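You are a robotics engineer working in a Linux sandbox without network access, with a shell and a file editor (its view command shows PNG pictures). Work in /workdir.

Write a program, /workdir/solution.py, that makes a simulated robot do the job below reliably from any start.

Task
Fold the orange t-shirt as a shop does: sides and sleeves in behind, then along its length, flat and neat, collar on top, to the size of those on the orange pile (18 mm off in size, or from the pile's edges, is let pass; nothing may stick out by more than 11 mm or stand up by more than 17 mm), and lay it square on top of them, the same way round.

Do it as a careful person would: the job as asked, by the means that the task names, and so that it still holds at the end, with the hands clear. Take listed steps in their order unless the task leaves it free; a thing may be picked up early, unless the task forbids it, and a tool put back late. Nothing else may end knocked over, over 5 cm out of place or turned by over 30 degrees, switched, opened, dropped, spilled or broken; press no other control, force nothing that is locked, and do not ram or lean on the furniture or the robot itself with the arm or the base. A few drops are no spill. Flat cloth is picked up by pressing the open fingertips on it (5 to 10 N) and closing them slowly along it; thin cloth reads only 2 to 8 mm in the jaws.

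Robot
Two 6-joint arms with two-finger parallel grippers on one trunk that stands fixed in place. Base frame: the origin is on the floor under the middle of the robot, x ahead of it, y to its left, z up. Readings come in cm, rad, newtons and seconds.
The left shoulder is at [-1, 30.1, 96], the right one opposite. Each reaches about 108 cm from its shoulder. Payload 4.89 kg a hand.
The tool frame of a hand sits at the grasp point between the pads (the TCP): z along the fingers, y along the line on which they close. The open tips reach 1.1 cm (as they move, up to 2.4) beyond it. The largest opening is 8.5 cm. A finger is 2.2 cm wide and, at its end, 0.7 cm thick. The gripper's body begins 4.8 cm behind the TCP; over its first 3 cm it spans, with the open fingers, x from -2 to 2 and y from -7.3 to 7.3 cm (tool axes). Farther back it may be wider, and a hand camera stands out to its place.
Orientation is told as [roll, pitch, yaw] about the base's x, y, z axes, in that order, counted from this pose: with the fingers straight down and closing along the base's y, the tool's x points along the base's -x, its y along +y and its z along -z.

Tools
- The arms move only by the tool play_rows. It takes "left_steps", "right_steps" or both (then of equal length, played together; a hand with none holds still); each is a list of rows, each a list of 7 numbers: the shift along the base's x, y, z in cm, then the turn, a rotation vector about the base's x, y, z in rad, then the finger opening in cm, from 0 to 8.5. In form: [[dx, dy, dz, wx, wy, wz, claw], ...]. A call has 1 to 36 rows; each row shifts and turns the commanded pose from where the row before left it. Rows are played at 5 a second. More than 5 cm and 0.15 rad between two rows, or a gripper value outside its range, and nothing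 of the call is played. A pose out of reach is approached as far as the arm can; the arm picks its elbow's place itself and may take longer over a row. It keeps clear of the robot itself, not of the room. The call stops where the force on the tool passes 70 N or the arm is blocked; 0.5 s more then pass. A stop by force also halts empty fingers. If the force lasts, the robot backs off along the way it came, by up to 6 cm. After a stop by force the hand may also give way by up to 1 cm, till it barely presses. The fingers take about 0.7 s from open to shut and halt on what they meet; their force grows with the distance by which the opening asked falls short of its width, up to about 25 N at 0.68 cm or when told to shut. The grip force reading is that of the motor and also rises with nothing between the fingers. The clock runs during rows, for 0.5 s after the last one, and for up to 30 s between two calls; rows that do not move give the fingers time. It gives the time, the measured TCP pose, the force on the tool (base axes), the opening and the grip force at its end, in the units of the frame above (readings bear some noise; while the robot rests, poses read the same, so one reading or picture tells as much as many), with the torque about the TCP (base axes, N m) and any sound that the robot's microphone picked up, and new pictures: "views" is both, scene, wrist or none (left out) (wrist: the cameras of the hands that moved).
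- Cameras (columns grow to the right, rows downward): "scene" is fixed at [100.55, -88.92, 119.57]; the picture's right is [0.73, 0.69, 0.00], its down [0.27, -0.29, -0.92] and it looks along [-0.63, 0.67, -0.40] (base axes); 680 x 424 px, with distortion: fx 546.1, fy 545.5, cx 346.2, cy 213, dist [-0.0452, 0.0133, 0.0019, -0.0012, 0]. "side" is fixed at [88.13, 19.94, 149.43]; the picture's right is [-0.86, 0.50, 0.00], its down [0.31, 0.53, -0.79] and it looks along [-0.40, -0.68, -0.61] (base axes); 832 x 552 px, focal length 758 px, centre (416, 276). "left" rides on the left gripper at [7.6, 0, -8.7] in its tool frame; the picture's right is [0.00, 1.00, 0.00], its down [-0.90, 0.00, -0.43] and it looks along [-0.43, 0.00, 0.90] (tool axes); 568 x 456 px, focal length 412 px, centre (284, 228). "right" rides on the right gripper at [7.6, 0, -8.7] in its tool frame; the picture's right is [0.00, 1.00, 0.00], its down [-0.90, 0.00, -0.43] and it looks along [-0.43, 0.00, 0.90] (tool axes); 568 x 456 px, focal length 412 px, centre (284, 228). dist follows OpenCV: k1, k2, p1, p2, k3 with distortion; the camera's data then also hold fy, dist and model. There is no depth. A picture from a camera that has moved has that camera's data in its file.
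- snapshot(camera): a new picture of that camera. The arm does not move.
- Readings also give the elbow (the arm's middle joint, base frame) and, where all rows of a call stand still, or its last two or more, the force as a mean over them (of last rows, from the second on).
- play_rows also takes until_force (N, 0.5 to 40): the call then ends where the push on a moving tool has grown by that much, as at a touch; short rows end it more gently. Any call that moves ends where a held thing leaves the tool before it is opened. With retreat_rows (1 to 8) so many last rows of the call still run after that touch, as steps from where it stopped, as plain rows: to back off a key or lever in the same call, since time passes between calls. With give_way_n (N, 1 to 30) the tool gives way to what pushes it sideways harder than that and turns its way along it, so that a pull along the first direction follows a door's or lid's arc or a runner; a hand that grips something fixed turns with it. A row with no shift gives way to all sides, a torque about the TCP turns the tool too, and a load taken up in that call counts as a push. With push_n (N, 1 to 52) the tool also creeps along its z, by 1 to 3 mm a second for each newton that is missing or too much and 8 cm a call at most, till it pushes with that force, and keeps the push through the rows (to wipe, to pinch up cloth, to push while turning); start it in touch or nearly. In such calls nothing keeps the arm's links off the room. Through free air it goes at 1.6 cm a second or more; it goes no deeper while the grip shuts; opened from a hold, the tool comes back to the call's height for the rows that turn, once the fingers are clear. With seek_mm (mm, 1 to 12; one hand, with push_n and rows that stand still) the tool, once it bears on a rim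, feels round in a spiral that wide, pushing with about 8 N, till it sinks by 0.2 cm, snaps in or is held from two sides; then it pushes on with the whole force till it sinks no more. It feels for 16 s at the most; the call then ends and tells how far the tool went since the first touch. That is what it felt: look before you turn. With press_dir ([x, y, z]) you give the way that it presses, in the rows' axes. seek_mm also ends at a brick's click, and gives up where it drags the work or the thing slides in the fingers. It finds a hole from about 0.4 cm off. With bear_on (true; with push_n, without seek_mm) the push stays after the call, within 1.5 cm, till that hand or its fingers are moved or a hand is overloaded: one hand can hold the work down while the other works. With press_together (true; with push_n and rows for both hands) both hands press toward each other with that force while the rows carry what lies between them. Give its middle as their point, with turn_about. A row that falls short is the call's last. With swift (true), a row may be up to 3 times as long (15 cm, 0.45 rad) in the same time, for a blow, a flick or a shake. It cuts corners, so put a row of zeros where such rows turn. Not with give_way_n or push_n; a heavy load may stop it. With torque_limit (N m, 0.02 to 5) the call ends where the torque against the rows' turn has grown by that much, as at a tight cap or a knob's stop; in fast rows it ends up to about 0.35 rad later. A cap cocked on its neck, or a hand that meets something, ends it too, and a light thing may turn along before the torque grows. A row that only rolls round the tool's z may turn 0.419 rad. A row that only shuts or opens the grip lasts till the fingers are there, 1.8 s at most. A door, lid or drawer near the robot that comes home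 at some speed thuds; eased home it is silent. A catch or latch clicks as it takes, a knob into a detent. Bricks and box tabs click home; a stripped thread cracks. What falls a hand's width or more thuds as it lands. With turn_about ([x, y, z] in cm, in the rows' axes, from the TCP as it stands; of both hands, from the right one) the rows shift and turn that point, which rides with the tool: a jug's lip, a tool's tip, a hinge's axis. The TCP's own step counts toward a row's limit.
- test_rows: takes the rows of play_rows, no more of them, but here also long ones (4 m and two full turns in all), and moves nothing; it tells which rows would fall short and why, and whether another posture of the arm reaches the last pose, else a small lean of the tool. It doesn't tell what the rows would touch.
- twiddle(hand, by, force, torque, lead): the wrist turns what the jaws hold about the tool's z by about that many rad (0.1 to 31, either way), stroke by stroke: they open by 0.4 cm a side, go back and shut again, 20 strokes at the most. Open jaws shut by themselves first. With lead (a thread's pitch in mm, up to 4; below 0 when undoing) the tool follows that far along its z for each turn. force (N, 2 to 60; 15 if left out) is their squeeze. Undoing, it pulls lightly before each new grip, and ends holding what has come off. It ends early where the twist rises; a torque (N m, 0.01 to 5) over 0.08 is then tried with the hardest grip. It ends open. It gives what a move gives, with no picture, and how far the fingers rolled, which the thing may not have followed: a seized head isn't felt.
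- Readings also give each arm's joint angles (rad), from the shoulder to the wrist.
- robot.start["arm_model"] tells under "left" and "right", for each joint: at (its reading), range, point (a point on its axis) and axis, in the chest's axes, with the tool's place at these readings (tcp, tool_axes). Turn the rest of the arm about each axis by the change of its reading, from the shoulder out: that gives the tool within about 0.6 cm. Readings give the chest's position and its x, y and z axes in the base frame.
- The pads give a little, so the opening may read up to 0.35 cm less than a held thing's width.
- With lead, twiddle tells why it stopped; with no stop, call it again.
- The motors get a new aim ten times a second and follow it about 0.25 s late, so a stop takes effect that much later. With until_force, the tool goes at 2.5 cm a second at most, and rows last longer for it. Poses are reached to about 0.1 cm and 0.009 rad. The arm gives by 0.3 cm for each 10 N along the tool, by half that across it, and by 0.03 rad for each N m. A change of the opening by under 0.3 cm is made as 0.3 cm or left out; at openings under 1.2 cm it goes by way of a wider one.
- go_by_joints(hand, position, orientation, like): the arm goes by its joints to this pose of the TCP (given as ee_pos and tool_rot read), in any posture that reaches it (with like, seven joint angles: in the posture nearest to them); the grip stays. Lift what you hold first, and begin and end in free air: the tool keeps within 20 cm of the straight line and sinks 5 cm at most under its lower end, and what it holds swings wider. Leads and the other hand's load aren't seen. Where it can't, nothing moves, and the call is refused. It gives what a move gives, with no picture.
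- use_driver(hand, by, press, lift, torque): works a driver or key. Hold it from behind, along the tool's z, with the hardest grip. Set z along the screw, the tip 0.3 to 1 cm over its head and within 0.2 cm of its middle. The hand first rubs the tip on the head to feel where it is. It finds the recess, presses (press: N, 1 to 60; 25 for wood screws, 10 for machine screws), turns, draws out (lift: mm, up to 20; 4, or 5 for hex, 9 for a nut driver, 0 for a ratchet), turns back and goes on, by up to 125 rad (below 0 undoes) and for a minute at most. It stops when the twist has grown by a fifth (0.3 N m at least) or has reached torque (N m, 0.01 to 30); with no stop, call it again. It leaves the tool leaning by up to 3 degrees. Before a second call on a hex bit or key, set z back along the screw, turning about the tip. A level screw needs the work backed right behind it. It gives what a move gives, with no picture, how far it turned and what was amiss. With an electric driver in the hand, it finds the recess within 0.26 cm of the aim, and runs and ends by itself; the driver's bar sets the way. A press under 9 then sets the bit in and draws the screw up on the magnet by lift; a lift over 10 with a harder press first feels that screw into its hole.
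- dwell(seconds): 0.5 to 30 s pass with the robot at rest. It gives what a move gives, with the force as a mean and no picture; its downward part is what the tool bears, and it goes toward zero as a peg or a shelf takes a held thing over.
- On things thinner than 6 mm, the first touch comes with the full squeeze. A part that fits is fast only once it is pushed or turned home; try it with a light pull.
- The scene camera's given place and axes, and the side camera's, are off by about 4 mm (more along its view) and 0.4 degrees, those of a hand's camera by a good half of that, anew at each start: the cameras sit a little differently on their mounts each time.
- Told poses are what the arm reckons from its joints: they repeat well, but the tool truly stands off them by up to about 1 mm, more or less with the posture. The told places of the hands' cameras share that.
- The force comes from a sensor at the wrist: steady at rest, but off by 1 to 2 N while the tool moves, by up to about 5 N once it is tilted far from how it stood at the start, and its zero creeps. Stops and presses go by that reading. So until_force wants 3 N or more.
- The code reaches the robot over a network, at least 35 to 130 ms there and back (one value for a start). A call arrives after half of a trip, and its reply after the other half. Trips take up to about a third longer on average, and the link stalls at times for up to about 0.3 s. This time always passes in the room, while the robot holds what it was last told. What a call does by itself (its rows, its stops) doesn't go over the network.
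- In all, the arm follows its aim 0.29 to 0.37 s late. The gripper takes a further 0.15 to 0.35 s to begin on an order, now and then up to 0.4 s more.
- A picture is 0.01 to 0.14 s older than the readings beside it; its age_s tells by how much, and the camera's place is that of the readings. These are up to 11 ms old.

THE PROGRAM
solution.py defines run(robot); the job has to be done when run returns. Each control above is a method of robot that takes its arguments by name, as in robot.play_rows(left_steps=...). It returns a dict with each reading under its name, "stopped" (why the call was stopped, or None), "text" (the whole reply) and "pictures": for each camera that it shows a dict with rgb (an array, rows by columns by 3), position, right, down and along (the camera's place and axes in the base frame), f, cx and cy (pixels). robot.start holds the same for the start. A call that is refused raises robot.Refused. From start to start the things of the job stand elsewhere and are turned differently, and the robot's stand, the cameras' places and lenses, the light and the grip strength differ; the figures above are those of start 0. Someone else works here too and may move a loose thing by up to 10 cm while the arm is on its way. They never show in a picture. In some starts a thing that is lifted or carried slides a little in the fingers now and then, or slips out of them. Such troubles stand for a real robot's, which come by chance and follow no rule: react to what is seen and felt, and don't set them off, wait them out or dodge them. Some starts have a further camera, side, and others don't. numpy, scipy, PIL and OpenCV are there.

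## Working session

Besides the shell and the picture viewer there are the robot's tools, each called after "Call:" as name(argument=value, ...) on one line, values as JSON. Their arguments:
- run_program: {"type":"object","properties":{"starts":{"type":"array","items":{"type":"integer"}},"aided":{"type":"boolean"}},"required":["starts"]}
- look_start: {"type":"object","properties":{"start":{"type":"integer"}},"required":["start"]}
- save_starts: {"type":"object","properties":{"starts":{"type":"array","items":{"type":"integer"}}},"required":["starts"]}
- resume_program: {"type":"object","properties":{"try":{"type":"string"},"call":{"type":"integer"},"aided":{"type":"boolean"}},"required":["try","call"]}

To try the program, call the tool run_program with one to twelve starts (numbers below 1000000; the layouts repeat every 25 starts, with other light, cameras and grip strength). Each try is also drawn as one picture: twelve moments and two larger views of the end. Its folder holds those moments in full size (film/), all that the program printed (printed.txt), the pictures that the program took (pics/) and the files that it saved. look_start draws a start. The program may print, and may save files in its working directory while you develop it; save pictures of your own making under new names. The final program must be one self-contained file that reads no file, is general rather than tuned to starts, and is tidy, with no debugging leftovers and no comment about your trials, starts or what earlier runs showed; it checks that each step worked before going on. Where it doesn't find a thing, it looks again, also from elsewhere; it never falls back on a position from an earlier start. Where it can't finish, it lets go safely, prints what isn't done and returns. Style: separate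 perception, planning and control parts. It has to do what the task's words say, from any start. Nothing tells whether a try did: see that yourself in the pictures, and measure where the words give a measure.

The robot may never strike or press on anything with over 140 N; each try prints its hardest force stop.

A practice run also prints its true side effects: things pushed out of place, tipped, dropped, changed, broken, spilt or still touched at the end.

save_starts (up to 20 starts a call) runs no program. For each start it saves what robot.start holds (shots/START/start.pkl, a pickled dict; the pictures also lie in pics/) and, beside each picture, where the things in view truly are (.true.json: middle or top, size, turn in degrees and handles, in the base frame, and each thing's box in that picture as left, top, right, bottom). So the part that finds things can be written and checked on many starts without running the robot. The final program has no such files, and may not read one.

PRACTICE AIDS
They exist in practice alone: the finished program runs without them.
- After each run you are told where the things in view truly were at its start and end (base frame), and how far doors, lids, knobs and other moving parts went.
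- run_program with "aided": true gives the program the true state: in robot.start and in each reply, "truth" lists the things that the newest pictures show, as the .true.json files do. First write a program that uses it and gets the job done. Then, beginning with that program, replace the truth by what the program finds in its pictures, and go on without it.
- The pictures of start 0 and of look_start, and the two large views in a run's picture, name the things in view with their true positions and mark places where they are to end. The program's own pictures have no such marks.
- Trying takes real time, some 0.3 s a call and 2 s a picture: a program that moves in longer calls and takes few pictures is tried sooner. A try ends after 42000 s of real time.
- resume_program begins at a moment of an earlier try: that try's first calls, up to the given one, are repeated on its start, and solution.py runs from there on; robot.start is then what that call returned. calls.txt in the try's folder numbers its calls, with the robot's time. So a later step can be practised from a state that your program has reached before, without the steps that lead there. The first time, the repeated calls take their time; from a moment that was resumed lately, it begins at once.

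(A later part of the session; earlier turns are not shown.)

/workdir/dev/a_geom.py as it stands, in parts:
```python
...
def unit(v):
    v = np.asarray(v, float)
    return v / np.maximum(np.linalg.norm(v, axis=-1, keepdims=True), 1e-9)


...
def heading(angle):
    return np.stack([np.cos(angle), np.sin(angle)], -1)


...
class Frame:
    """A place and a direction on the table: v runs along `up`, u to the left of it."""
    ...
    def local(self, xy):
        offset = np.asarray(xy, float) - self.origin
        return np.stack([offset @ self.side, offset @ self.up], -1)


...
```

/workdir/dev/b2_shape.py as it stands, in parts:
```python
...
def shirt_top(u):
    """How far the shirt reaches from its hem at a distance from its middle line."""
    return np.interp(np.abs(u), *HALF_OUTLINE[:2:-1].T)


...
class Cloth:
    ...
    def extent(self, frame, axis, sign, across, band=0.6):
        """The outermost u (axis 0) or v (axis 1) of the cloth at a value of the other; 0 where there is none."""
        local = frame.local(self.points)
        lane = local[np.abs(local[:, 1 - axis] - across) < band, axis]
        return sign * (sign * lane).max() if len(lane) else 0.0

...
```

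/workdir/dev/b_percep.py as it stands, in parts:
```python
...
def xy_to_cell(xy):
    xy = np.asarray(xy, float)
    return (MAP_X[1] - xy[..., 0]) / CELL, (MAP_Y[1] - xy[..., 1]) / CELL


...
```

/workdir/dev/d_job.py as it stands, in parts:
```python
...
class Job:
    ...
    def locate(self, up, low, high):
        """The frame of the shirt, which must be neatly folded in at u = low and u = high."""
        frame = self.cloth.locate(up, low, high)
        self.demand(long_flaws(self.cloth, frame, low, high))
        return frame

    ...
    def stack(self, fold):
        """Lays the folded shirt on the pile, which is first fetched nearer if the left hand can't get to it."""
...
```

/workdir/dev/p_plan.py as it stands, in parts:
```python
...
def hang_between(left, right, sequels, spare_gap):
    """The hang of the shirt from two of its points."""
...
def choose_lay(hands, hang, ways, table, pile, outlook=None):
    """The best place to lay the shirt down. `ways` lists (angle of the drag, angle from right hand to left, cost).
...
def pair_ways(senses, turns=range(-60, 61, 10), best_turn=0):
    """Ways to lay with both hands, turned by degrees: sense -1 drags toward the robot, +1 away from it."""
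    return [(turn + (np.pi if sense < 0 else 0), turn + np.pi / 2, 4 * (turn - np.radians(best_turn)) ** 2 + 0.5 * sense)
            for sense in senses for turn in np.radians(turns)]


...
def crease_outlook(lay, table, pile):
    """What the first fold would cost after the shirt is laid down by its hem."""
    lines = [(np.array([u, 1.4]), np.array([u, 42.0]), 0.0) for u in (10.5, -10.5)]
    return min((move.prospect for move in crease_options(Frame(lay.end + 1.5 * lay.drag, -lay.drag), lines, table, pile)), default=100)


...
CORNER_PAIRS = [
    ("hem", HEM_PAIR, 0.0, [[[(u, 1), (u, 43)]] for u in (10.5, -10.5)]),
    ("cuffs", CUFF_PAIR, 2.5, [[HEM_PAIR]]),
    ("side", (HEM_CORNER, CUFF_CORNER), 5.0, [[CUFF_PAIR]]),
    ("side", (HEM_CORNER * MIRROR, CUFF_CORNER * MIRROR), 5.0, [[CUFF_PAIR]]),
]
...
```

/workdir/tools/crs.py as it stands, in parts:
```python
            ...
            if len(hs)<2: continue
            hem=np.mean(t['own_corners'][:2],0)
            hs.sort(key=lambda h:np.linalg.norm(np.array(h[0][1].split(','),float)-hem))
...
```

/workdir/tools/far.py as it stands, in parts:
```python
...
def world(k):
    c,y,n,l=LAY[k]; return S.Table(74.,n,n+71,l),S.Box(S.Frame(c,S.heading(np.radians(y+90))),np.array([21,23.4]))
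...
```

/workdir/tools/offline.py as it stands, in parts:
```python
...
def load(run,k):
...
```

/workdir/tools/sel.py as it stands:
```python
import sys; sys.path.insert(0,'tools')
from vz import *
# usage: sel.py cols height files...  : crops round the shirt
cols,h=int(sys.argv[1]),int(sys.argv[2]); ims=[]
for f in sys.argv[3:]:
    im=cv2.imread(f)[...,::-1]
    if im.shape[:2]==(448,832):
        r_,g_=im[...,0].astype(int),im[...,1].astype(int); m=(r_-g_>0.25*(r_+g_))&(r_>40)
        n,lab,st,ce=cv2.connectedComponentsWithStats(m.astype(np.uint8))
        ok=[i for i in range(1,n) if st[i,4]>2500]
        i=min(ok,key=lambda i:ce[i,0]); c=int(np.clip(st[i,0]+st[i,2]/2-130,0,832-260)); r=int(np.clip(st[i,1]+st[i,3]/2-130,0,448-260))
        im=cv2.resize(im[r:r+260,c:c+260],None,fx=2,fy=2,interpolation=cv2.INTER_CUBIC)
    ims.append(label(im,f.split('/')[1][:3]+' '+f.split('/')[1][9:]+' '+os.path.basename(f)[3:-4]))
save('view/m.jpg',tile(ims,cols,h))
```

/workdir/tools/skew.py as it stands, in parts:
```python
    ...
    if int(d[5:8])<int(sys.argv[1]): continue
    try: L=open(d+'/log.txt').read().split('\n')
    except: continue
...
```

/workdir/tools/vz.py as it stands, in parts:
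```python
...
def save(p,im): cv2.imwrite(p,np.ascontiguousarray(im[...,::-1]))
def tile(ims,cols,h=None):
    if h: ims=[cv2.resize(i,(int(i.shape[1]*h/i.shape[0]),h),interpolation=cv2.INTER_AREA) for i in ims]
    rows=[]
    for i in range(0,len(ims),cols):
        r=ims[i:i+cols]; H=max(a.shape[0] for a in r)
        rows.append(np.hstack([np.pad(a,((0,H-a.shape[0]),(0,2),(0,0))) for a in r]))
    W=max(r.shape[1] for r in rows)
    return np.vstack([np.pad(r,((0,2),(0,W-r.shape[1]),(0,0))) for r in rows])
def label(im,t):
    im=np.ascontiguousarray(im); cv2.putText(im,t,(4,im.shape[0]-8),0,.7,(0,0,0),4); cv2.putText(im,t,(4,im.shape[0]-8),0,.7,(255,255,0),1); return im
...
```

View /workdir/view/m.jpg

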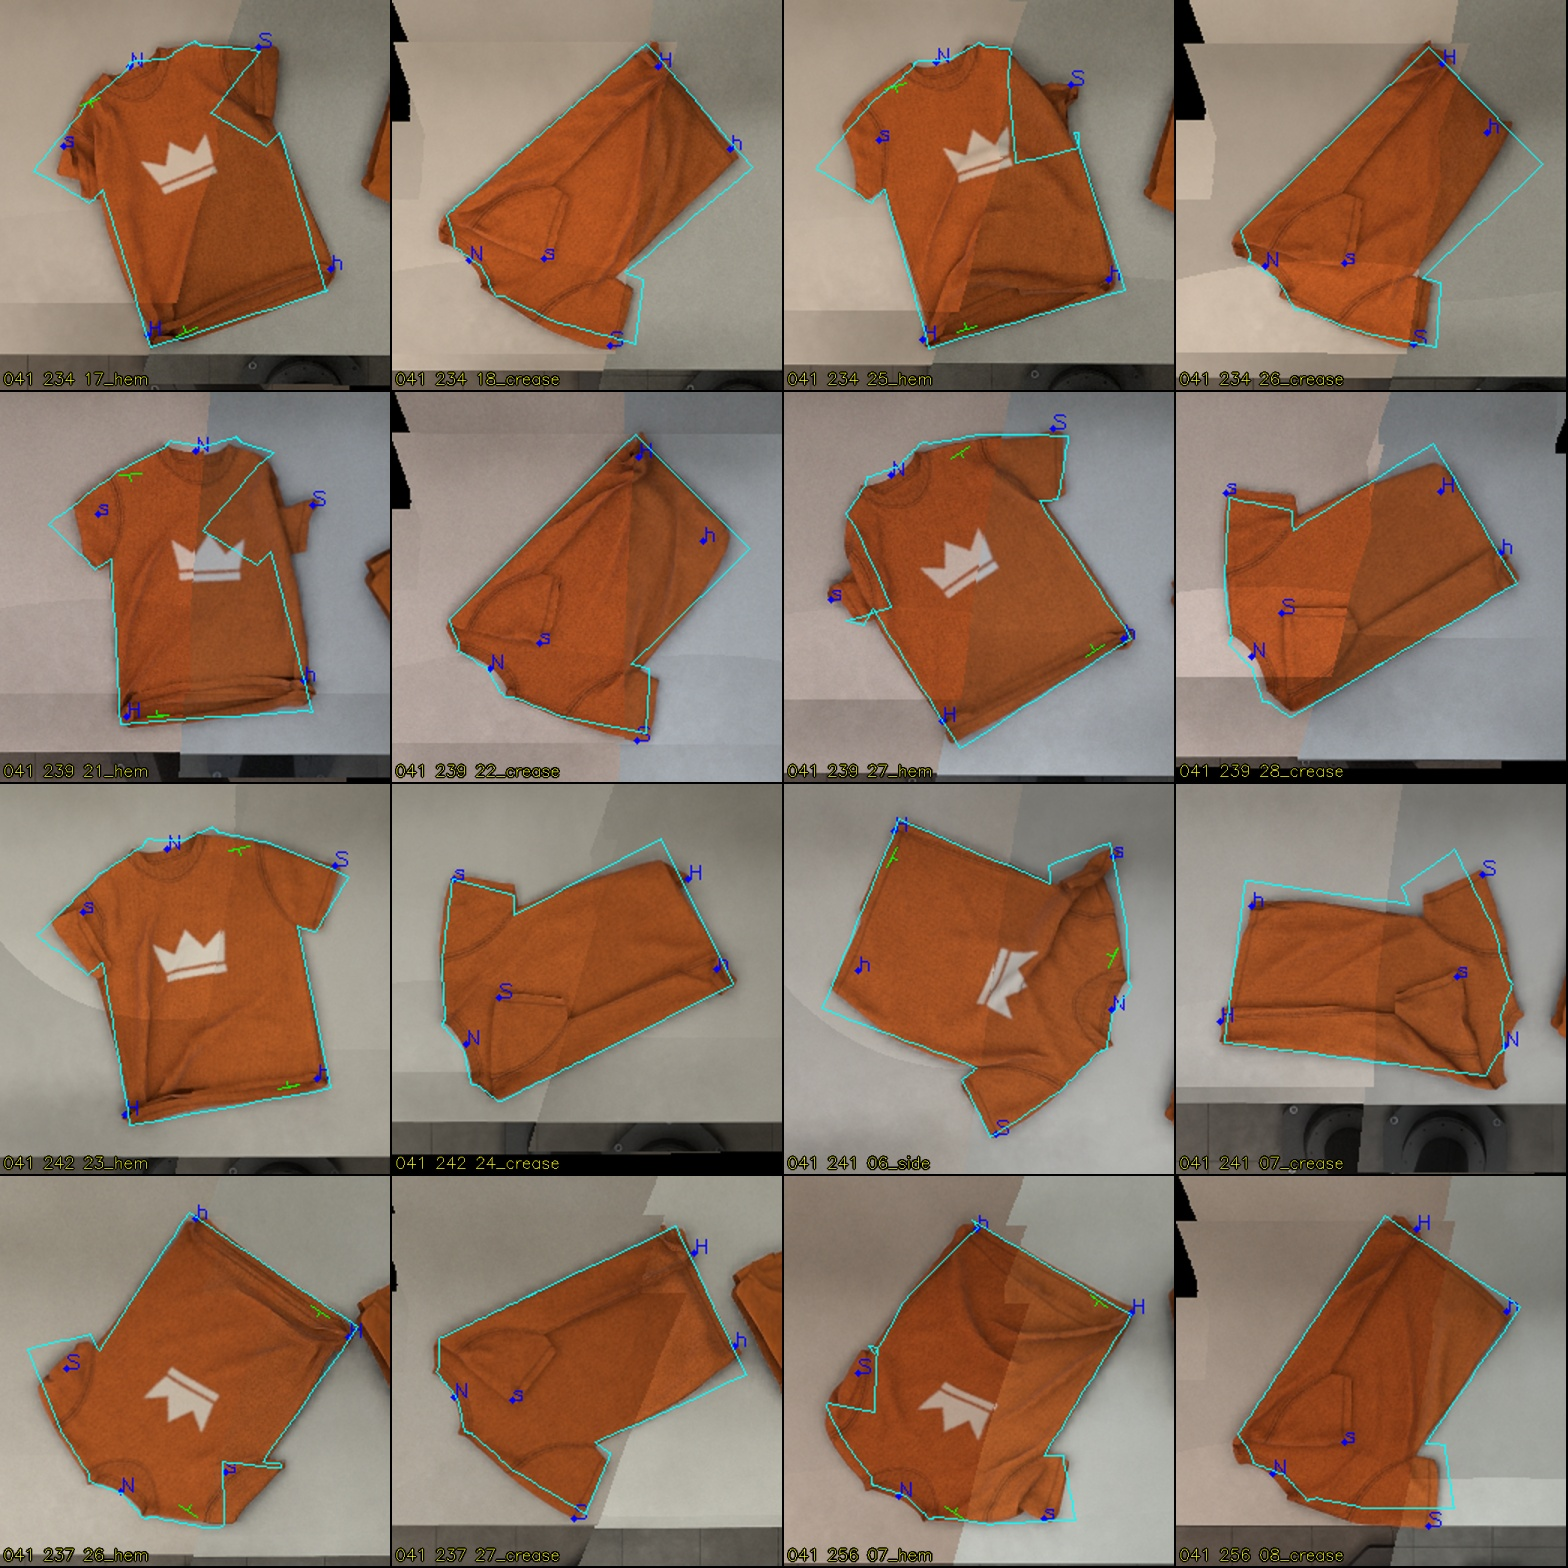

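```bash
cd /workdir && cat > tools/hemz.py <<'EOF'
import re,glob,sys,ast,numpy as np
sys.path.insert(0,'/workdir'); sys.path.insert(0,'tools'); import solution as S
from vz import *
out=[]
for d in sorted(glob.glob('runs/0*')):
    if int(d[5:8])<int(sys.argv[1]): continue
    try: L=open(d+'/log.txt').read().split('\n')
    except: continue
    for i,l in enumerate(L):
        if 'LOOK' in l: k=int(l.split()[1])
        if l.startswith('  truth'): t=ast.literal_eval(l[l.index('{'):])
        if l.startswith('MOVE crease'):
            m=ast.literal_eval(l[l.index('{'):l.index('}')+1]); hem=np.mean(t['own_corners'][:2],0)[:2]
            a,b=sorted([np.array(v[0]) for v in m.values()],key=lambda p:np.linalg.norm(p-hem))
            nxt=next((x for x in L[i:] if 'DEMAND' in x or 'PUTDOWN' in x),'')
            if 'DEMAND' not in nxt: continue
            res=ast.literal_eval(nxt[nxt.index('{'):]); v=max(x for n,x in res.items() if 'uneven' in n)
            f=S.Frame(a,b-a); uv=np.stack(np.meshgrid(np.arange(9,-9,-.08),np.arange(8,-3,-.08)),-1)
            r,c=S.xy_to_cell(f.world(uv)); im=cv2.imread(glob.glob(f'{d}/raw{k:02d}*')[0])[...,::-1]
            z=cv2.remap(im,c.astype(np.float32),r.astype(np.float32),cv2.INTER_CUBIC).astype(float)
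            g=z[...,0]/np.median(z[:80,:,0]); z=np.clip((g-.6)/.6*255,0,255).astype(np.uint8); z=np.dstack([z]*3)
            cv2.rectangle(z,(112-22,100-14),(112+22,100+14),(0,255,0),1)
            out.append((v,label(z,f'{d[5:8]} {d[14:]} {k} {v}')))
out.sort(key=lambda o:-o[0]); save('view/m.jpg',tile([o[1] for o in out],7,137))
EOF
python3 tools/hemz.py 36
```

```text
(no output)
```

View /workdir/view/m.jpg

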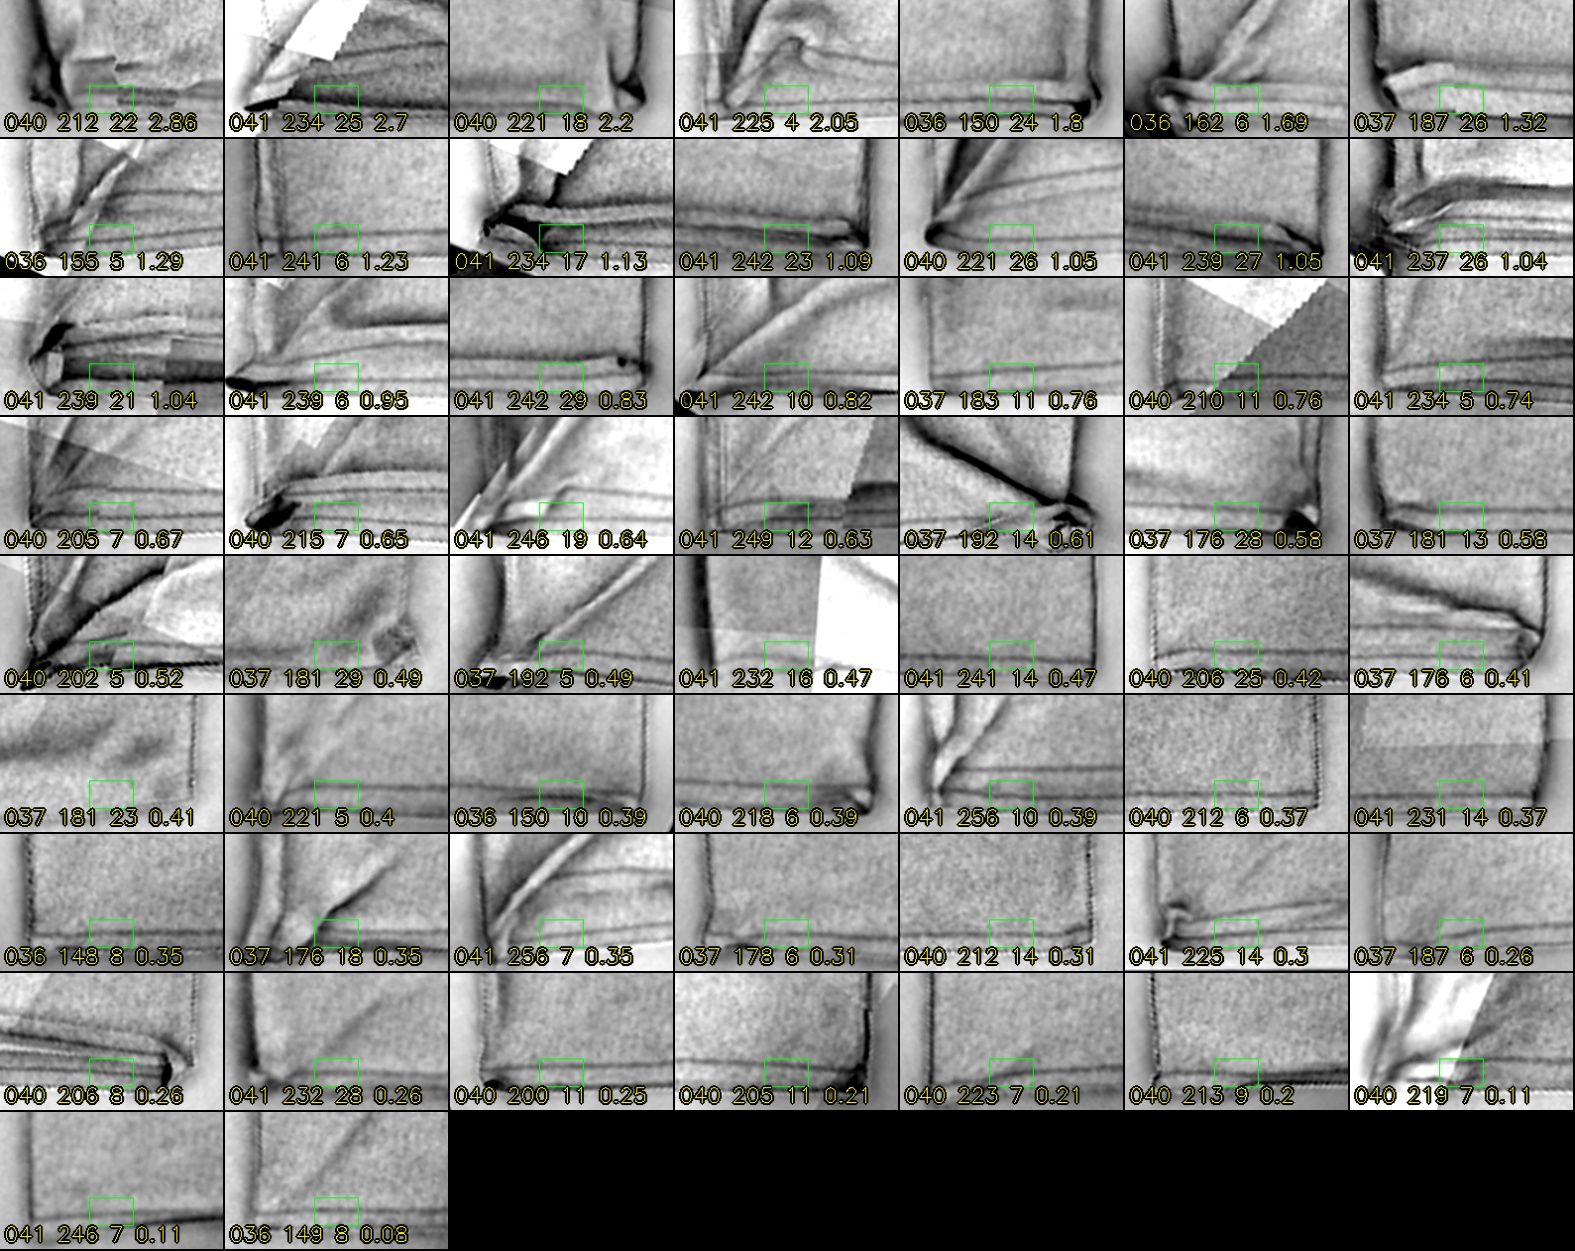

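```bash
cd /workdir && grep -h "PILE" runs/041_start262/log.txt | head -3; grep -h "^MOVE\|PUTDOWN\|LOOK" runs/041_start262/log.txt | cut -c1-190 | sed -n 7,45p; grep -B5 -m1 "PUTDOWN a place" runs/041_start262/log.txt | cut -c1-330; grep -B3 -m1 "PUTDOWN.* in " runs/041_start262/log.txt | cut -c1-400;  R=runs/041_start; python3 tools/sel.py 4 390 ${R}262/top06* ${R}262/top13* ${R}262/top14* ${R}262/top18* ${R}237/top12* ${R}237/top13* ${R}237/top17* ${R}237/top05*
```

```text
  TRUEPILE [([80.7, -10.3], -65.0), ([81.5, -9.5], -67.0)]
  PILE True [ 80.6 -10.8] -64.4 [21.  23.4] top 78.05 Table(z=np.float64(74.03988046744588), near=np.float64(45.5), far=np.float64(117.25), left=np.float64(80.0))
  LOOK 4 ends area 1110 flat 0.731 creased 0.91 face_up None 
MOVE hem {'left': ([61.2, 49.4], [101.1, 39.2, 75.3]), 'right': ([66.5, 17.0], [84.9, 11.2, 75.3])} way [ 0.87 -0.5 ] slack 0.5
  LOOK 5 hem area 1321 flat 0.793 creased 0.881 face_up True 
MOVE hem {'left': ([70.1, 57.2], [76.8, 61.7, 75.3]), 'right': ([53.6, 36.3], [54.2, 48.7, 75.3])} way [-0.5   0.87] slack 5.3
  LOOK 6 hem area 1697 flat 0.917 creased 0.927 face_up True FLAT
MOVE hem {'left': ([78.7, 62.8], [78.5, 62.7, 75.3]), 'right': ([52.4, 47.3], [52.5, 47.7, 75.3])} way [-0.5   0.87] slack 1.5
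PUTDOWN a place is out of reach
  LOOK 7 hem area 1699 flat 0.919 creased 0.928 face_up True FLAT
MOVE hem {'left': ([78.7, 62.8], [78.5, 62.7, 75.3]), 'right': ([52.4, 47.2], [52.5, 47.7, 75.3])} way [-0.5   0.87] slack 1.4
PUTDOWN a place is out of reach
  LOOK 8 hem area 1697 flat 0.919 creased 0.928 face_up True FLAT
MOVE string {'left': ([55.9, 14.9], [68.0, 13.2, 75.3])} way [ 0. -1.] slack 0.0
  LOOK 9 string area 598
MOVE ends {'left': ([61.3, 63.3], [92.3, 61.8, 75.3]), 'right': ([68.2, 13.3], [83.7, 12.6, 75.3])} way [ 0.98 -0.17] slack 6.1
  LOOK 10 ends area 1158 flat 0.745 creased 0.943 face_up None 
MOVE cuffs {'left': ([62.2, 51.5], [92.1, 60.5, 75.3]), 'right': ([84.8, 9.4], [83.9, 13.9, 75.3])} way [ 0.98 -0.17] slack 3.1
  LOOK 11 cuffs area 1327 flat 0.757 creased 0.929 face_up None 
MOVE hem {'left': ([59.4, 58.6], [100.9, 38.8, 75.3]), 'right': ([55.9, 26.9], [85.1, 11.6, 75.3])} way [ 0.87 -0.5 ] slack 0.5
  LOOK 12 hem area 1773 flat 0.918 creased 0.919 face_up False FLAT
MOVE hem {'left': ([100.1, 38.2], [78.8, 62.9, 75.3]), 'right': ([85.1, 10.8], [52.2, 47.5, 75.3])} way [-0.5   0.87] slack 0.7
  LOOK 13 hem area 1647 flat 0.931 creased 0.946 face_up True FLAT
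MOVE hem {'left': ([79.2, 63.6], [78.6, 62.8, 75.3]), 'right': ([52.8, 47.8], [52.4, 47.6, 75.3])} way [-0.5   0.87] slack 1.3
  LOOK 14 hem area 1718 flat 0.893 creased 0.913 face_up True FLAT
MOVE hem {'left': ([77.7, 64.8], [70.2, 60.8, 75.3]), 'right': ([51.9, 48.3], [50.8, 37.7, 75.3])} way [-0.77  0.64] slack 1.4
  LOOK 15 hem area 1743 flat 0.924 creased 0.927 face_up True FLAT
PUTDOWN None
  LOOK 16 hem area 1742 flat 0.922 creased 0.926 face_up True FLAT
MOVE hem {'left': ([68.4, 60.8], [78.4, 62.6, 75.3]), 'right': ([50.0, 36.9], [52.6, 47.8, 75.3])} way [-0.5   0.87] slack 1.8
  LOOK 17 hem area 1714 flat 0.906 creased 0.918 face_up True FLAT
MOVE hem {'left': ([79.7, 62.3], [78.9, 63.0, 75.3]), 'right': ([52.3, 46.7], [52.1, 47.4, 75.3])} way [-0.5   0.87] slack 0.5
  LOOK 18 hem area 1748 flat 0.902 creased 0.912 face_up True FLAT
MOVE hem {'left': ([79.5, 62.5], [70.5, 61.1, 75.3]), 'right': ([52.0, 47.0], [50.5, 37.3, 75.3])} way [-0.77  0.64] slack 0.5
  LOOK 19 hem area 1750 flat 0.9 creased 0.908 face_up True FLAT
MOVE hem {'left': ([70.5, 60.9], [70.4, 61.0, 75.3]), 'right': ([50.5, 36.8], [50.6, 37.4, 75.3])} way [-0.77  0.64] slack 0.7
  LOOK 20 hem area 1757 flat 0.898 creased 0.907 face_up True FLAT
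MOVE hem {'left': ([70.0, 61.1], [60.7, 57.5, 75.3]), 'right': ([50.5, 37.3], [50.3, 29.0, 75.3])} way [-0.94  0.34] slack 1.2
  LOOK 21 hem area 1770 flat 0.893 creased 0.902 face_up True FLAT
MOVE hem {'left': ([61.5, 57.9], [60.7, 57.6, 75.3]), 'right': ([51.4, 28.4], [50.3, 28.8, 75.3])} way [-0.94  0.34] slack 0.9
  LOOK 22 hem area 1778 flat 0.889 creased 0.898 face_up True FLAT
  LOOK 6 hem area 1697 flat 0.917 creased 0.927 face_up True FLAT
MOVE hem {'left': ([78.7, 62.8], [78.5, 62.7, 75.3]), 'right': ([52.4, 47.3], [52.5, 47.7, 75.3])} way [-0.5   0.87] slack 1.5
#107 [1745s] t=217.4 n=16   L[76.5,59.1,100.3] [0.02,0.02,0.8] F[0.3,0.0,0.6] o4.64 g0.1 R[53.5,35.7,100.0] [0.1,-0.44,0.25] F[0.5,-0.5,1.1] o3.31 g0.0 left hand out of reach, approached as far as the arm can: row 10 (row 10: the arm would meet the other arm; short by 2.1 cm and 0.07 rad) right hand out of reach, approached as f
#108 [1746s] t=218.3 n=7   L[76.6,59.2,99.5] [0.02,0.02,0.81] F[0.1,0.3,0.2] o4.64 g0.0 R[53.4,36.1,99.3] [0.09,-0.44,0.26] F[0.9,-0.6,0.9] o3.31 g0.0 left hand out of reach, approached as far as the arm can: row 1 (row 1: the arm would meet the other arm; short by 1.0 cm and 0.017 rad) right hand out of reach, approached as far
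#109 [1747s] t=219.1 n=7   L[76.6,59.3,98.9] [0.02,0.02,0.82] F[0.5,0.1,0.3] o4.64 g0.0 R[53.1,37.1,97.6] [0.09,-0.46,0.27] F[1.1,-0.6,1.1] o3.31 g0.0 left hand out of reach, approached as far as the arm can: row 1 (row 1: the arm would meet the other arm; short by 1.0 cm and 0.017 rad)
PUTDOWN a place is out of reach
  LOOK 23 hem area 1713 flat 0.907 creased 0.92 face_up True FLAT
MOVE hem {'left': ([78.1, 64.5], [78.6, 62.8, 75.3]), 'right': ([52.2, 48.0], [52.4, 47.7, 75.3])} way [-0.5   0.87] slack 1.3
#368 [6364s] t=790.3 n=16  stopped in row 12 (left hand): the arm was blocked (arm near the other arm); the commanded pose is now the measured one L[76.3,60.5,100.0] [0.03,0.02,0.88] F[0.2,2.0,-1.0] o4.64 g0.0 R[53.0,37.3,99.2] [0.08,-0.38,0.42] F[1.3,0.3,0.0] o3.28 g0.0 left hand out of reach, approached as far as the arm can: row 11 (row 11: the arm would meet the other arm; short by 2.1 cm and 
PUTDOWN stopped in row 12 (left hand): the arm was blocked (arm near the other arm); the commanded pose is now the measured one
```

View /workdir/view/m.jpg

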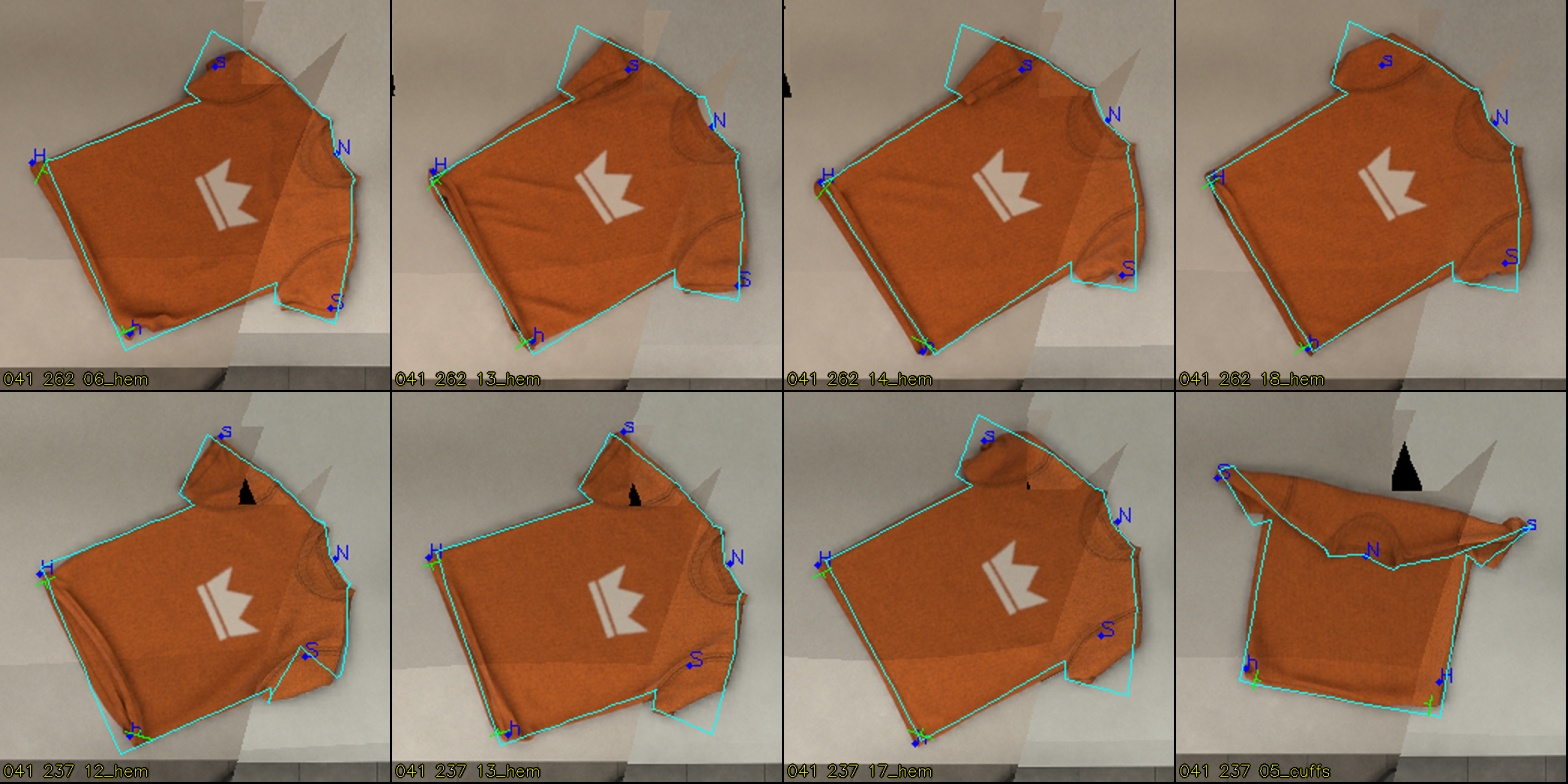

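```bash
cd /workdir && cat tools/offline.py | head -30; python3 tools/far.py 0 6 12 17 9 7; cat > tools/hemways.py <<'EOF'
import sys; sys.path.insert(0,'/workdir'); sys.path.insert(0,'tools')
import numpy as np, solution as S
from far import world
for k in map(int,sys.argv[1:]):
    t,p=world(k); print('==',k)
    name,(a,b),c,seq=S.CORNER_PAIRS[0]; hang=S.hang_between(a,b,seq,-2.5)
    for sense in (-1,1):
        for turn in range(-60,61,15):
            lay=S.choose_lay(S.HANDS,hang,S.pair_ways([sense],[turn]),t,p)
            print(sense,turn,lay.end.round(),'cost %.0f outlook %.0f'%(lay.cost,S.crease_outlook(lay,t,p)),end=' | ')
        print()
EOF
python3 tools/hemways.py 12 6 0
```

```text
import sys,re,glob,types; sys.path.insert(0,'/workdir')
import numpy as np, cv2, solution as S
def load(run,k):
    f=glob.glob(f'{run}/raw{k:02d}_*.png')[0]; rgb=np.ascontiguousarray(cv2.imread(f)[...,::-1])
    v=S.TopView.__new__(S.TopView); v.rgb=rgb; v.seen=rgb.any(-1); v.orange=S.orange(rgb)&v.seen; v.pale=v.seen&(rgb[...,2]>0.6*rgb[...,0])
    l=[l for l in open(run+'/log.txt') if l.startswith('  PILE True')][0]
    m=re.match(r'\s+PILE True \[\s*([-\d.]+)\s+([-\d.]+)\s*\] ([-\d.]+) \[\s*([-\d.]+)\s+([-\d.]+)\s*\]',l)
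    pile=S.Box(S.Frame((float(m[1]),float(m[2])),S.heading(np.radians(float(m[3])+90))),np.array([float(m[4]),float(m[5])]))
    table=S.Table(*[float(x) for x in re.findall(r'=(?:np.float64\()?([-\d.]+)',l)])
    return S.Cloth(v,v.blobs(pile.outside(S.MAP_XY)<3)[0]),table,pile
== 0
 61.1 hem [91.0, -14.0] th -35 s+1 near 2 left 1 pile 39 | top 0.00/0.00 r24 lay 0.00/0.30 r41 side 0.00/0.00 r27 sh 0.00/0.00 r41 scoop.1 [-8.6, 14.3] .3 [-14.3, 10.6]
 43.1 hem [65.0, -28.0] th -80 s-1 near 1 left 1 pile 42 | top 0.15/0.35 r60 lay 0.00/0.00 r51 side 0.00/0.00 r57 sh 0.00/0.00 r33 scoop.1 [-4.7, 21.3] .3 [-9.3, 21.0]
 11.9 hem [67.0, 6.0] th 80 s+1 near 4 left 12 pile 30 | top 0.70/0.15 r55 lay 0.00/0.00 r53 side 0.00/0.00 r50 sh 0.00/0.00 r28 scoop.1 [32.4, 6.7] .3 [31.4, 2.9]
 34.0 hem [82.0, 0.0] th 80 s-1 near 4 left 17 pile 22 | top 0.00/0.00 r58 lay 0.30/0.00 r57 side 0.00/0.00 r53 sh 0.55/0.00 r32 scoop.1 [16.7, -4.2] .3 [18.5, -7.3]
== 6
 33.3 hem [82.0, 1.0] th -80 s+1 near 4 left 23 pile 19 | top 0.00/0.00 r57 lay 0.00/0.30 r57 side 0.00/0.00 r54 sh 0.00/0.60 r32 scoop.1 [-3.7, 16.1] .3 [-6.9, 18.0]
 10.8 hem [67.0, -5.0] th -80 s-1 near 4 left 28 pile 15 | top 0.15/0.70 r55 lay 0.00/0.00 r53 side 0.00/0.00 r50 sh 0.00/0.05 r28 scoop.1 [7.3, 31.7] .3 [3.5, 32.0]
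 45.2 hem [65.0, 29.0] th 80 s+1 near 1 left 39 pile 6 | top 0.35/0.20 r59 lay 0.00/0.00 r50 side 0.00/0.00 r56 sh 0.00/0.00 r33 scoop.1 [21.0, -5.4] .3 [20.8, -10.1]
 55.2 hem [91.0, 12.0] th 35 s-1 near 2 left 44 pile 5 | top 0.00/0.00 r25 lay 0.30/0.00 r41 side 0.00/0.00 r28 sh 0.00/0.00 r40 scoop.1 [13.8, -7.8] .3 [10.2, -13.4]
== 12
 38.4 hem [84.0, 8.0] th -70 s+1 near 1 left 27 pile 6 | top 0.00/0.00 r60 lay 0.00/0.55 r59 side 0.00/0.00 r51 sh 0.00/0.60 r31 scoop.1 [-1.4, 11.8] .3 [-4.9, 13.0]
 26.0 hem [67.0, 6.0] th -80 s-1 near 4 left 28 pile 5 | top 0.15/0.95 r51 lay 0.00/0.00 r46 side 0.00/0.10 r47 sh 0.00/0.40 r27 scoop.1 [12.1, 24.7] .3 [8.9, 27.3]
134.0 hem [65.0, 49.0] th 80 s+1 near 1 left 30 pile 7 | top 0.30/0.40 r50 lay 0.00/0.00 r37 side 0.00/0.10 r51 sh 0.00/0.00 r37 scoop.1 [19.8, -19.9] .3 [21.8, -24.9]
== 17
  7.7 hem [80.0, 1.0] th -60 s+1 near 5 left 16 pile 20 | top 0.00/0.00 r54 lay 0.00/0.25 r58 side 0.00/0.00 r47 sh 0.00/0.00 r28 scoop.1 [1.6, 19.5] .3 [-2.9, 19.5]
  4.8 hem [68.0, -4.0] th -70 s-1 near 8 left 19 pile 17 | top 0.00/0.75 r55 lay 0.00/0.00 r55 side 0.00/0.00 r53 sh 0.00/0.00 r25 scoop.1 [9.0, 32.4] .3 [4.7, 32.4]
 18.2 hem [57.0, 27.0] th 80 s+1 near 4 left 31 pile 6 | top 0.10/0.00 r58 lay 0.00/0.00 r50 side 0.00/0.00 r57 sh 0.00/0.00 r31 scoop.1 [14.1, 1.9] .3 [13.5, -2.8]
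 14.1 hem [84.0, 6.0] th 30 s-1 near 5 left 39 pile 5 | top 0.00/0.00 r24 lay 0.20/0.00 r41 side 0.00/0.00 r28 sh 0.00/0.00 r37 scoop.1 [17.2, 1.7] .3 [13.6, -4.0]
== 9
  5.0 hem [78.0, 13.0] th -45 s+1 near 6 left 23 pile 8 | top 0.00/0.00 r50 lay 0.00/0.50 r57 side 0.00/0.00 r43 sh 0.00/0.00 r22 scoop.1 [10.2, 14.2] .3 [5.3, 13.4]
  5.9 hem [62.0, 4.0] th -70 s-1 near 8 left 24 pile 6 | top 0.00/0.75 r52 lay 0.00/0.00 r46 side 0.00/0.00 r50 sh 0.00/0.00 r20 scoop.1 [17.7, 31.4] .3 [13.6, 32.6]
 55.0 hem [51.0, 44.0] th 80 s+1 near 4 left 27 pile 4 | top 0.00/0.00 r49 lay 0.00/0.00 r33 side 0.00/0.00 r50 sh 0.00/0.00 r38 scoop.1 [5.9, -7.8] .3 [7.5, -13.0]
== 7
  3.4 hem [72.0, 12.0] th -50 s+1 near 9 left 24 pile 8 | top 0.05/0.00 r54 lay 0.00/0.25 r55 side 0.00/0.00 r46 sh 0.00/0.00 r18 scoop.1 [14.7, 19.9] .3 [9.9, 19.7]
  7.0 hem [65.0, 4.0] th -65 s-1 near 16 left 26 pile 6 | top 0.00/0.85 r53 lay 0.00/0.00 r48 side 0.00/0.00 r51 sh 0.00/0.00 r19 scoop.1 [16.7, 29.7] .3 [12.3, 31.0]
 48.0 hem [44.0, 48.0] th 75 s+1 near 2 left 25 pile 5 | top 0.00/0.00 r46 lay 0.05/0.00 r23 side 0.00/0.00 r44 sh 0.00/0.00 r39 scoop.1 [-0.5, -6.0] .3 [2.6, -11.5]
 82.8 hem [67.0, 43.0] th 80 s-1 near 14 left 29 pile 4 | top 0.00/0.00 r34 lay 0.00/0.00 r50 side 0.00/0.00 r29 sh 0.00/0.00 r36 scoop.1 [21.7, -17.5] .3 [23.2, -22.4]
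== 12
-1 -60 [66. 53.] cost 16 outlook 100 | -1 -45 [64. 50.] cost 19 outlook 100 | -1 -30 [58. 47.] cost 25 outlook 100 | -1 -15 [54. 41.] cost 37 outlook 100 | -1 0 [48. 35.] cost 98 outlook 100 | -1 15 [54. 26.] cost 120 outlook 36 | -1 30 [56. 14.] cost 130 outlook 31 | -1 45 [58. 14.] cost 175 outlook 26 | -1 60 [61. 11.] cost 188 outlook 26 | 
1 -60 [96. 14.] cost 46 outlook 47 | 1 -45 [91. 17.] cost 38 outlook 43 | 1 -30 [94. 26.] cost 23 outlook 59 | 1 -15 [98. 23.] cost 26 outlook 74 | 1 0 [96. 26.] cost 29 outlook 88 | 1 15 [94. 35.] cost 74 outlook 141 | 1 30 [91. 44.] cost 113 outlook 137 | 1 45 [91. 53.] cost 170 outlook 139 | 1 60 [86. 50.] cost 181 outlook 134 | 
== 6
-1 -60 [66. 39.] cost 9 outlook 55 | -1 -45 [61. 36.] cost 15 outlook 55 | -1 -30 [58. 30.] cost 14 outlook 60 | -1 -15 [54. 21.] cost 19 outlook 64 | -1 0 [51. 15.] cost 16 outlook 24 | -1 15 [54.  3.] cost 54 outlook 26 | -1 30 [56. -6.] cost 73 outlook 25 | -1 45 [61. -3.] cost 115 outlook 18 | -1 60 [64. -6.] cost 118 outlook 11 | 
1 -60 [91.  0.] cost 15 outlook 33 | 1 -45 [94.  0.] cost 10 outlook 33 | 1 -30 [94.  3.] cost 8 outlook 34 | 1 -15 [96.  6.] cost 13 outlook 44 | 1 0 [96.  9.] cost 17 outlook 54 | 1 15 [96. 21.] cost 14 outlook 61 | 1 30 [91. 24.] cost 22 outlook 52 | 1 45 [91. 30.] cost 88 outlook 54 | 1 60 [88. 30.] cost 100 outlook 52 | 
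== 0
-1 -60 [64. 10.] cost 105 outlook 12 | -1 -45 [61.  7.] cost 106 outlook 21 | -1 -30 [56.  4.] cost 78 outlook 23 | -1 -15 [54.  1.] cost 15 outlook 30 | -1 0 [ 51. -14.] cost 15 outlook 24 | -1 15 [ 54. -17.] cost 16 outlook 68 | -1 30 [ 58. -29.] cost 15 outlook 66 | -1 45 [ 61. -35.] cost 13 outlook 61 | -1 60 [ 66. -41.] cost 9 outlook 61 | 
1 -60 [ 88. -26.] cost 86 outlook 50 | 1 -45 [ 91. -23.] cost 70 outlook 54 | 1 -30 [ 91. -23.] cost 19 outlook 52 | 1 -15 [ 96. -17.] cost 12 outlook 63 | 1 0 [ 96. -14.] cost 18 outlook 60 | 1 15 [96. -2.] cost 10 outlook 43 | 1 30 [94.  1.] cost 8 outlook 34 | 1 45 [94.  1.] cost 10 outlook 34 | 1 60 [91.  1.] cost 13 outlook 34 | 
```

```bash
cd /workdir && cat > tools/neck.py <<'EOF'
import re,glob,sys,ast,numpy as np,pickle,os
sys.path.insert(0,'/workdir'); sys.path.insert(0,'tools'); import solution as S
from offline import load
out=[]
for d in sorted(glob.glob('runs/0*')):
    if int(d[5:8])<int(sys.argv[1]): continue
    try: L=open(d+'/log.txt').read().split('\n')
    except: continue
    for i,l in enumerate(L):
        if 'LOOK' in l: k=int(l.split()[1]); step=l.split()[2]
        if l.startswith('  truth'): t=ast.literal_eval(l[l.index('{'):])
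        if l.startswith('MOVE crease') or ('LOOK' in l and 'FLAT' in l and step=='side'):
            c,tb,p=load(d,k); hem=np.mean(t['own_corners'][:2],0)[:2]
            f=c.locate(S.unit(np.array(t['neck'][:2])-hem),-np.inf,np.inf)
            spots=np.arange(-15,15.1,.5); prof=np.array([c.extent(f,1,1,s,.3) for s in spots])
            after=np.nan
            if l.startswith('MOVE'):
                for x in L[i:]:
                    if x.startswith('  truth'): t2=ast.literal_eval(x[x.index('{'):])
                    if 'LOCATE' in x:
                        n=[float(y) for y in re.findall(r'-?\d+\.?\d*',x)]; after=-S.Frame(n[:2],S.heading(np.radians(n[2]))).local(t2['neck'][:2])[0]; break
                    if 'PUTDOWN' in x: break
            pr=f.local(c.print_points).mean(0)[0] if len(c.print_points)>300 else np.nan
            out.append((d[5:],k,step,f.local(t['neck'][:2])[0],pr,after,prof))
pickle.dump(out,open('/tmp/neck.pkl','wb'))
EOF
python3 tools/neck.py 36; cat > /tmp/n2.py <<'EOF'
import pickle,numpy as np,sys
sys.path.insert(0,'/workdir'); import solution as S
O=pickle.load(open('/tmp/neck.pkl','rb')); spots=np.arange(-15,15.1,.5)
T=np.array([o[3] for o in O]); P=np.array([o[4] for o in O]); A=np.array([o[5] for o in O]); side=np.array([o[2]=='side' for o in O])
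print(len(O),'true sd',T[~side].std(),T[side].std(),'print resid',np.nanstd(T-P),'after sd',np.nanstd(A),'after-true',np.nanstd(A-T),'after-print',np.nanstd(A-P))
for w in (7,9,11):
    us=np.arange(-w,w+.1,1.); E=[]
    for o in O:
        def mis(s): r=np.interp(us+s,spots,o[6])-S.shirt_top(us); return np.abs(r-np.median(r)).mean()
        def mis2(s): r=np.interp(us+s,spots,o[6])-S.shirt_top(us); return np.abs(r-np.polyval(np.polyfit(us,r,1),us)).mean()
        E.append([min(np.arange(-4,4.1,.25),key=m) for m in (mis,mis2)])
    E=np.array(E)
    for j in (0,1): print(w,j,'resid',(T-E[:,j])[~side].std().round(2),(T-E[:,j])[side].std().round(2),'max',np.abs(T-E[:,j]).max().round(1),'after',np.nanstd(A-E[:,j]).round(2),np.polyfit(E[:,j],T,1).round(2))
EOF
python3 /tmp/n2.py
```

```text
80 true sd 1.5017273230317763 1.201828936073739 print resid 1.475737591287386 after sd 1.6272886043654549 after-true 0.941707476587125 after-print 1.6297533673885214
7 0 resid 0.77 0.55 max 3.0 after 1.1 [ 0.83 -0.01]
7 1 resid 0.5 0.55 max 1.4 after 0.93 [ 0.92 -0.06]
9 0 resid 1.41 0.8 max 6.5 after 1.52 [0.64 0.19]
9 1 resid 0.48 0.43 max 1.6 after 0.97 [0.92 0.01]
11 0 resid 1.16 1.34 max 3.3 after 1.34 [0.71 0.24]
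11 1 resid 0.7 0.44 max 3.4 after 1.03 [0.91 0.01]
```

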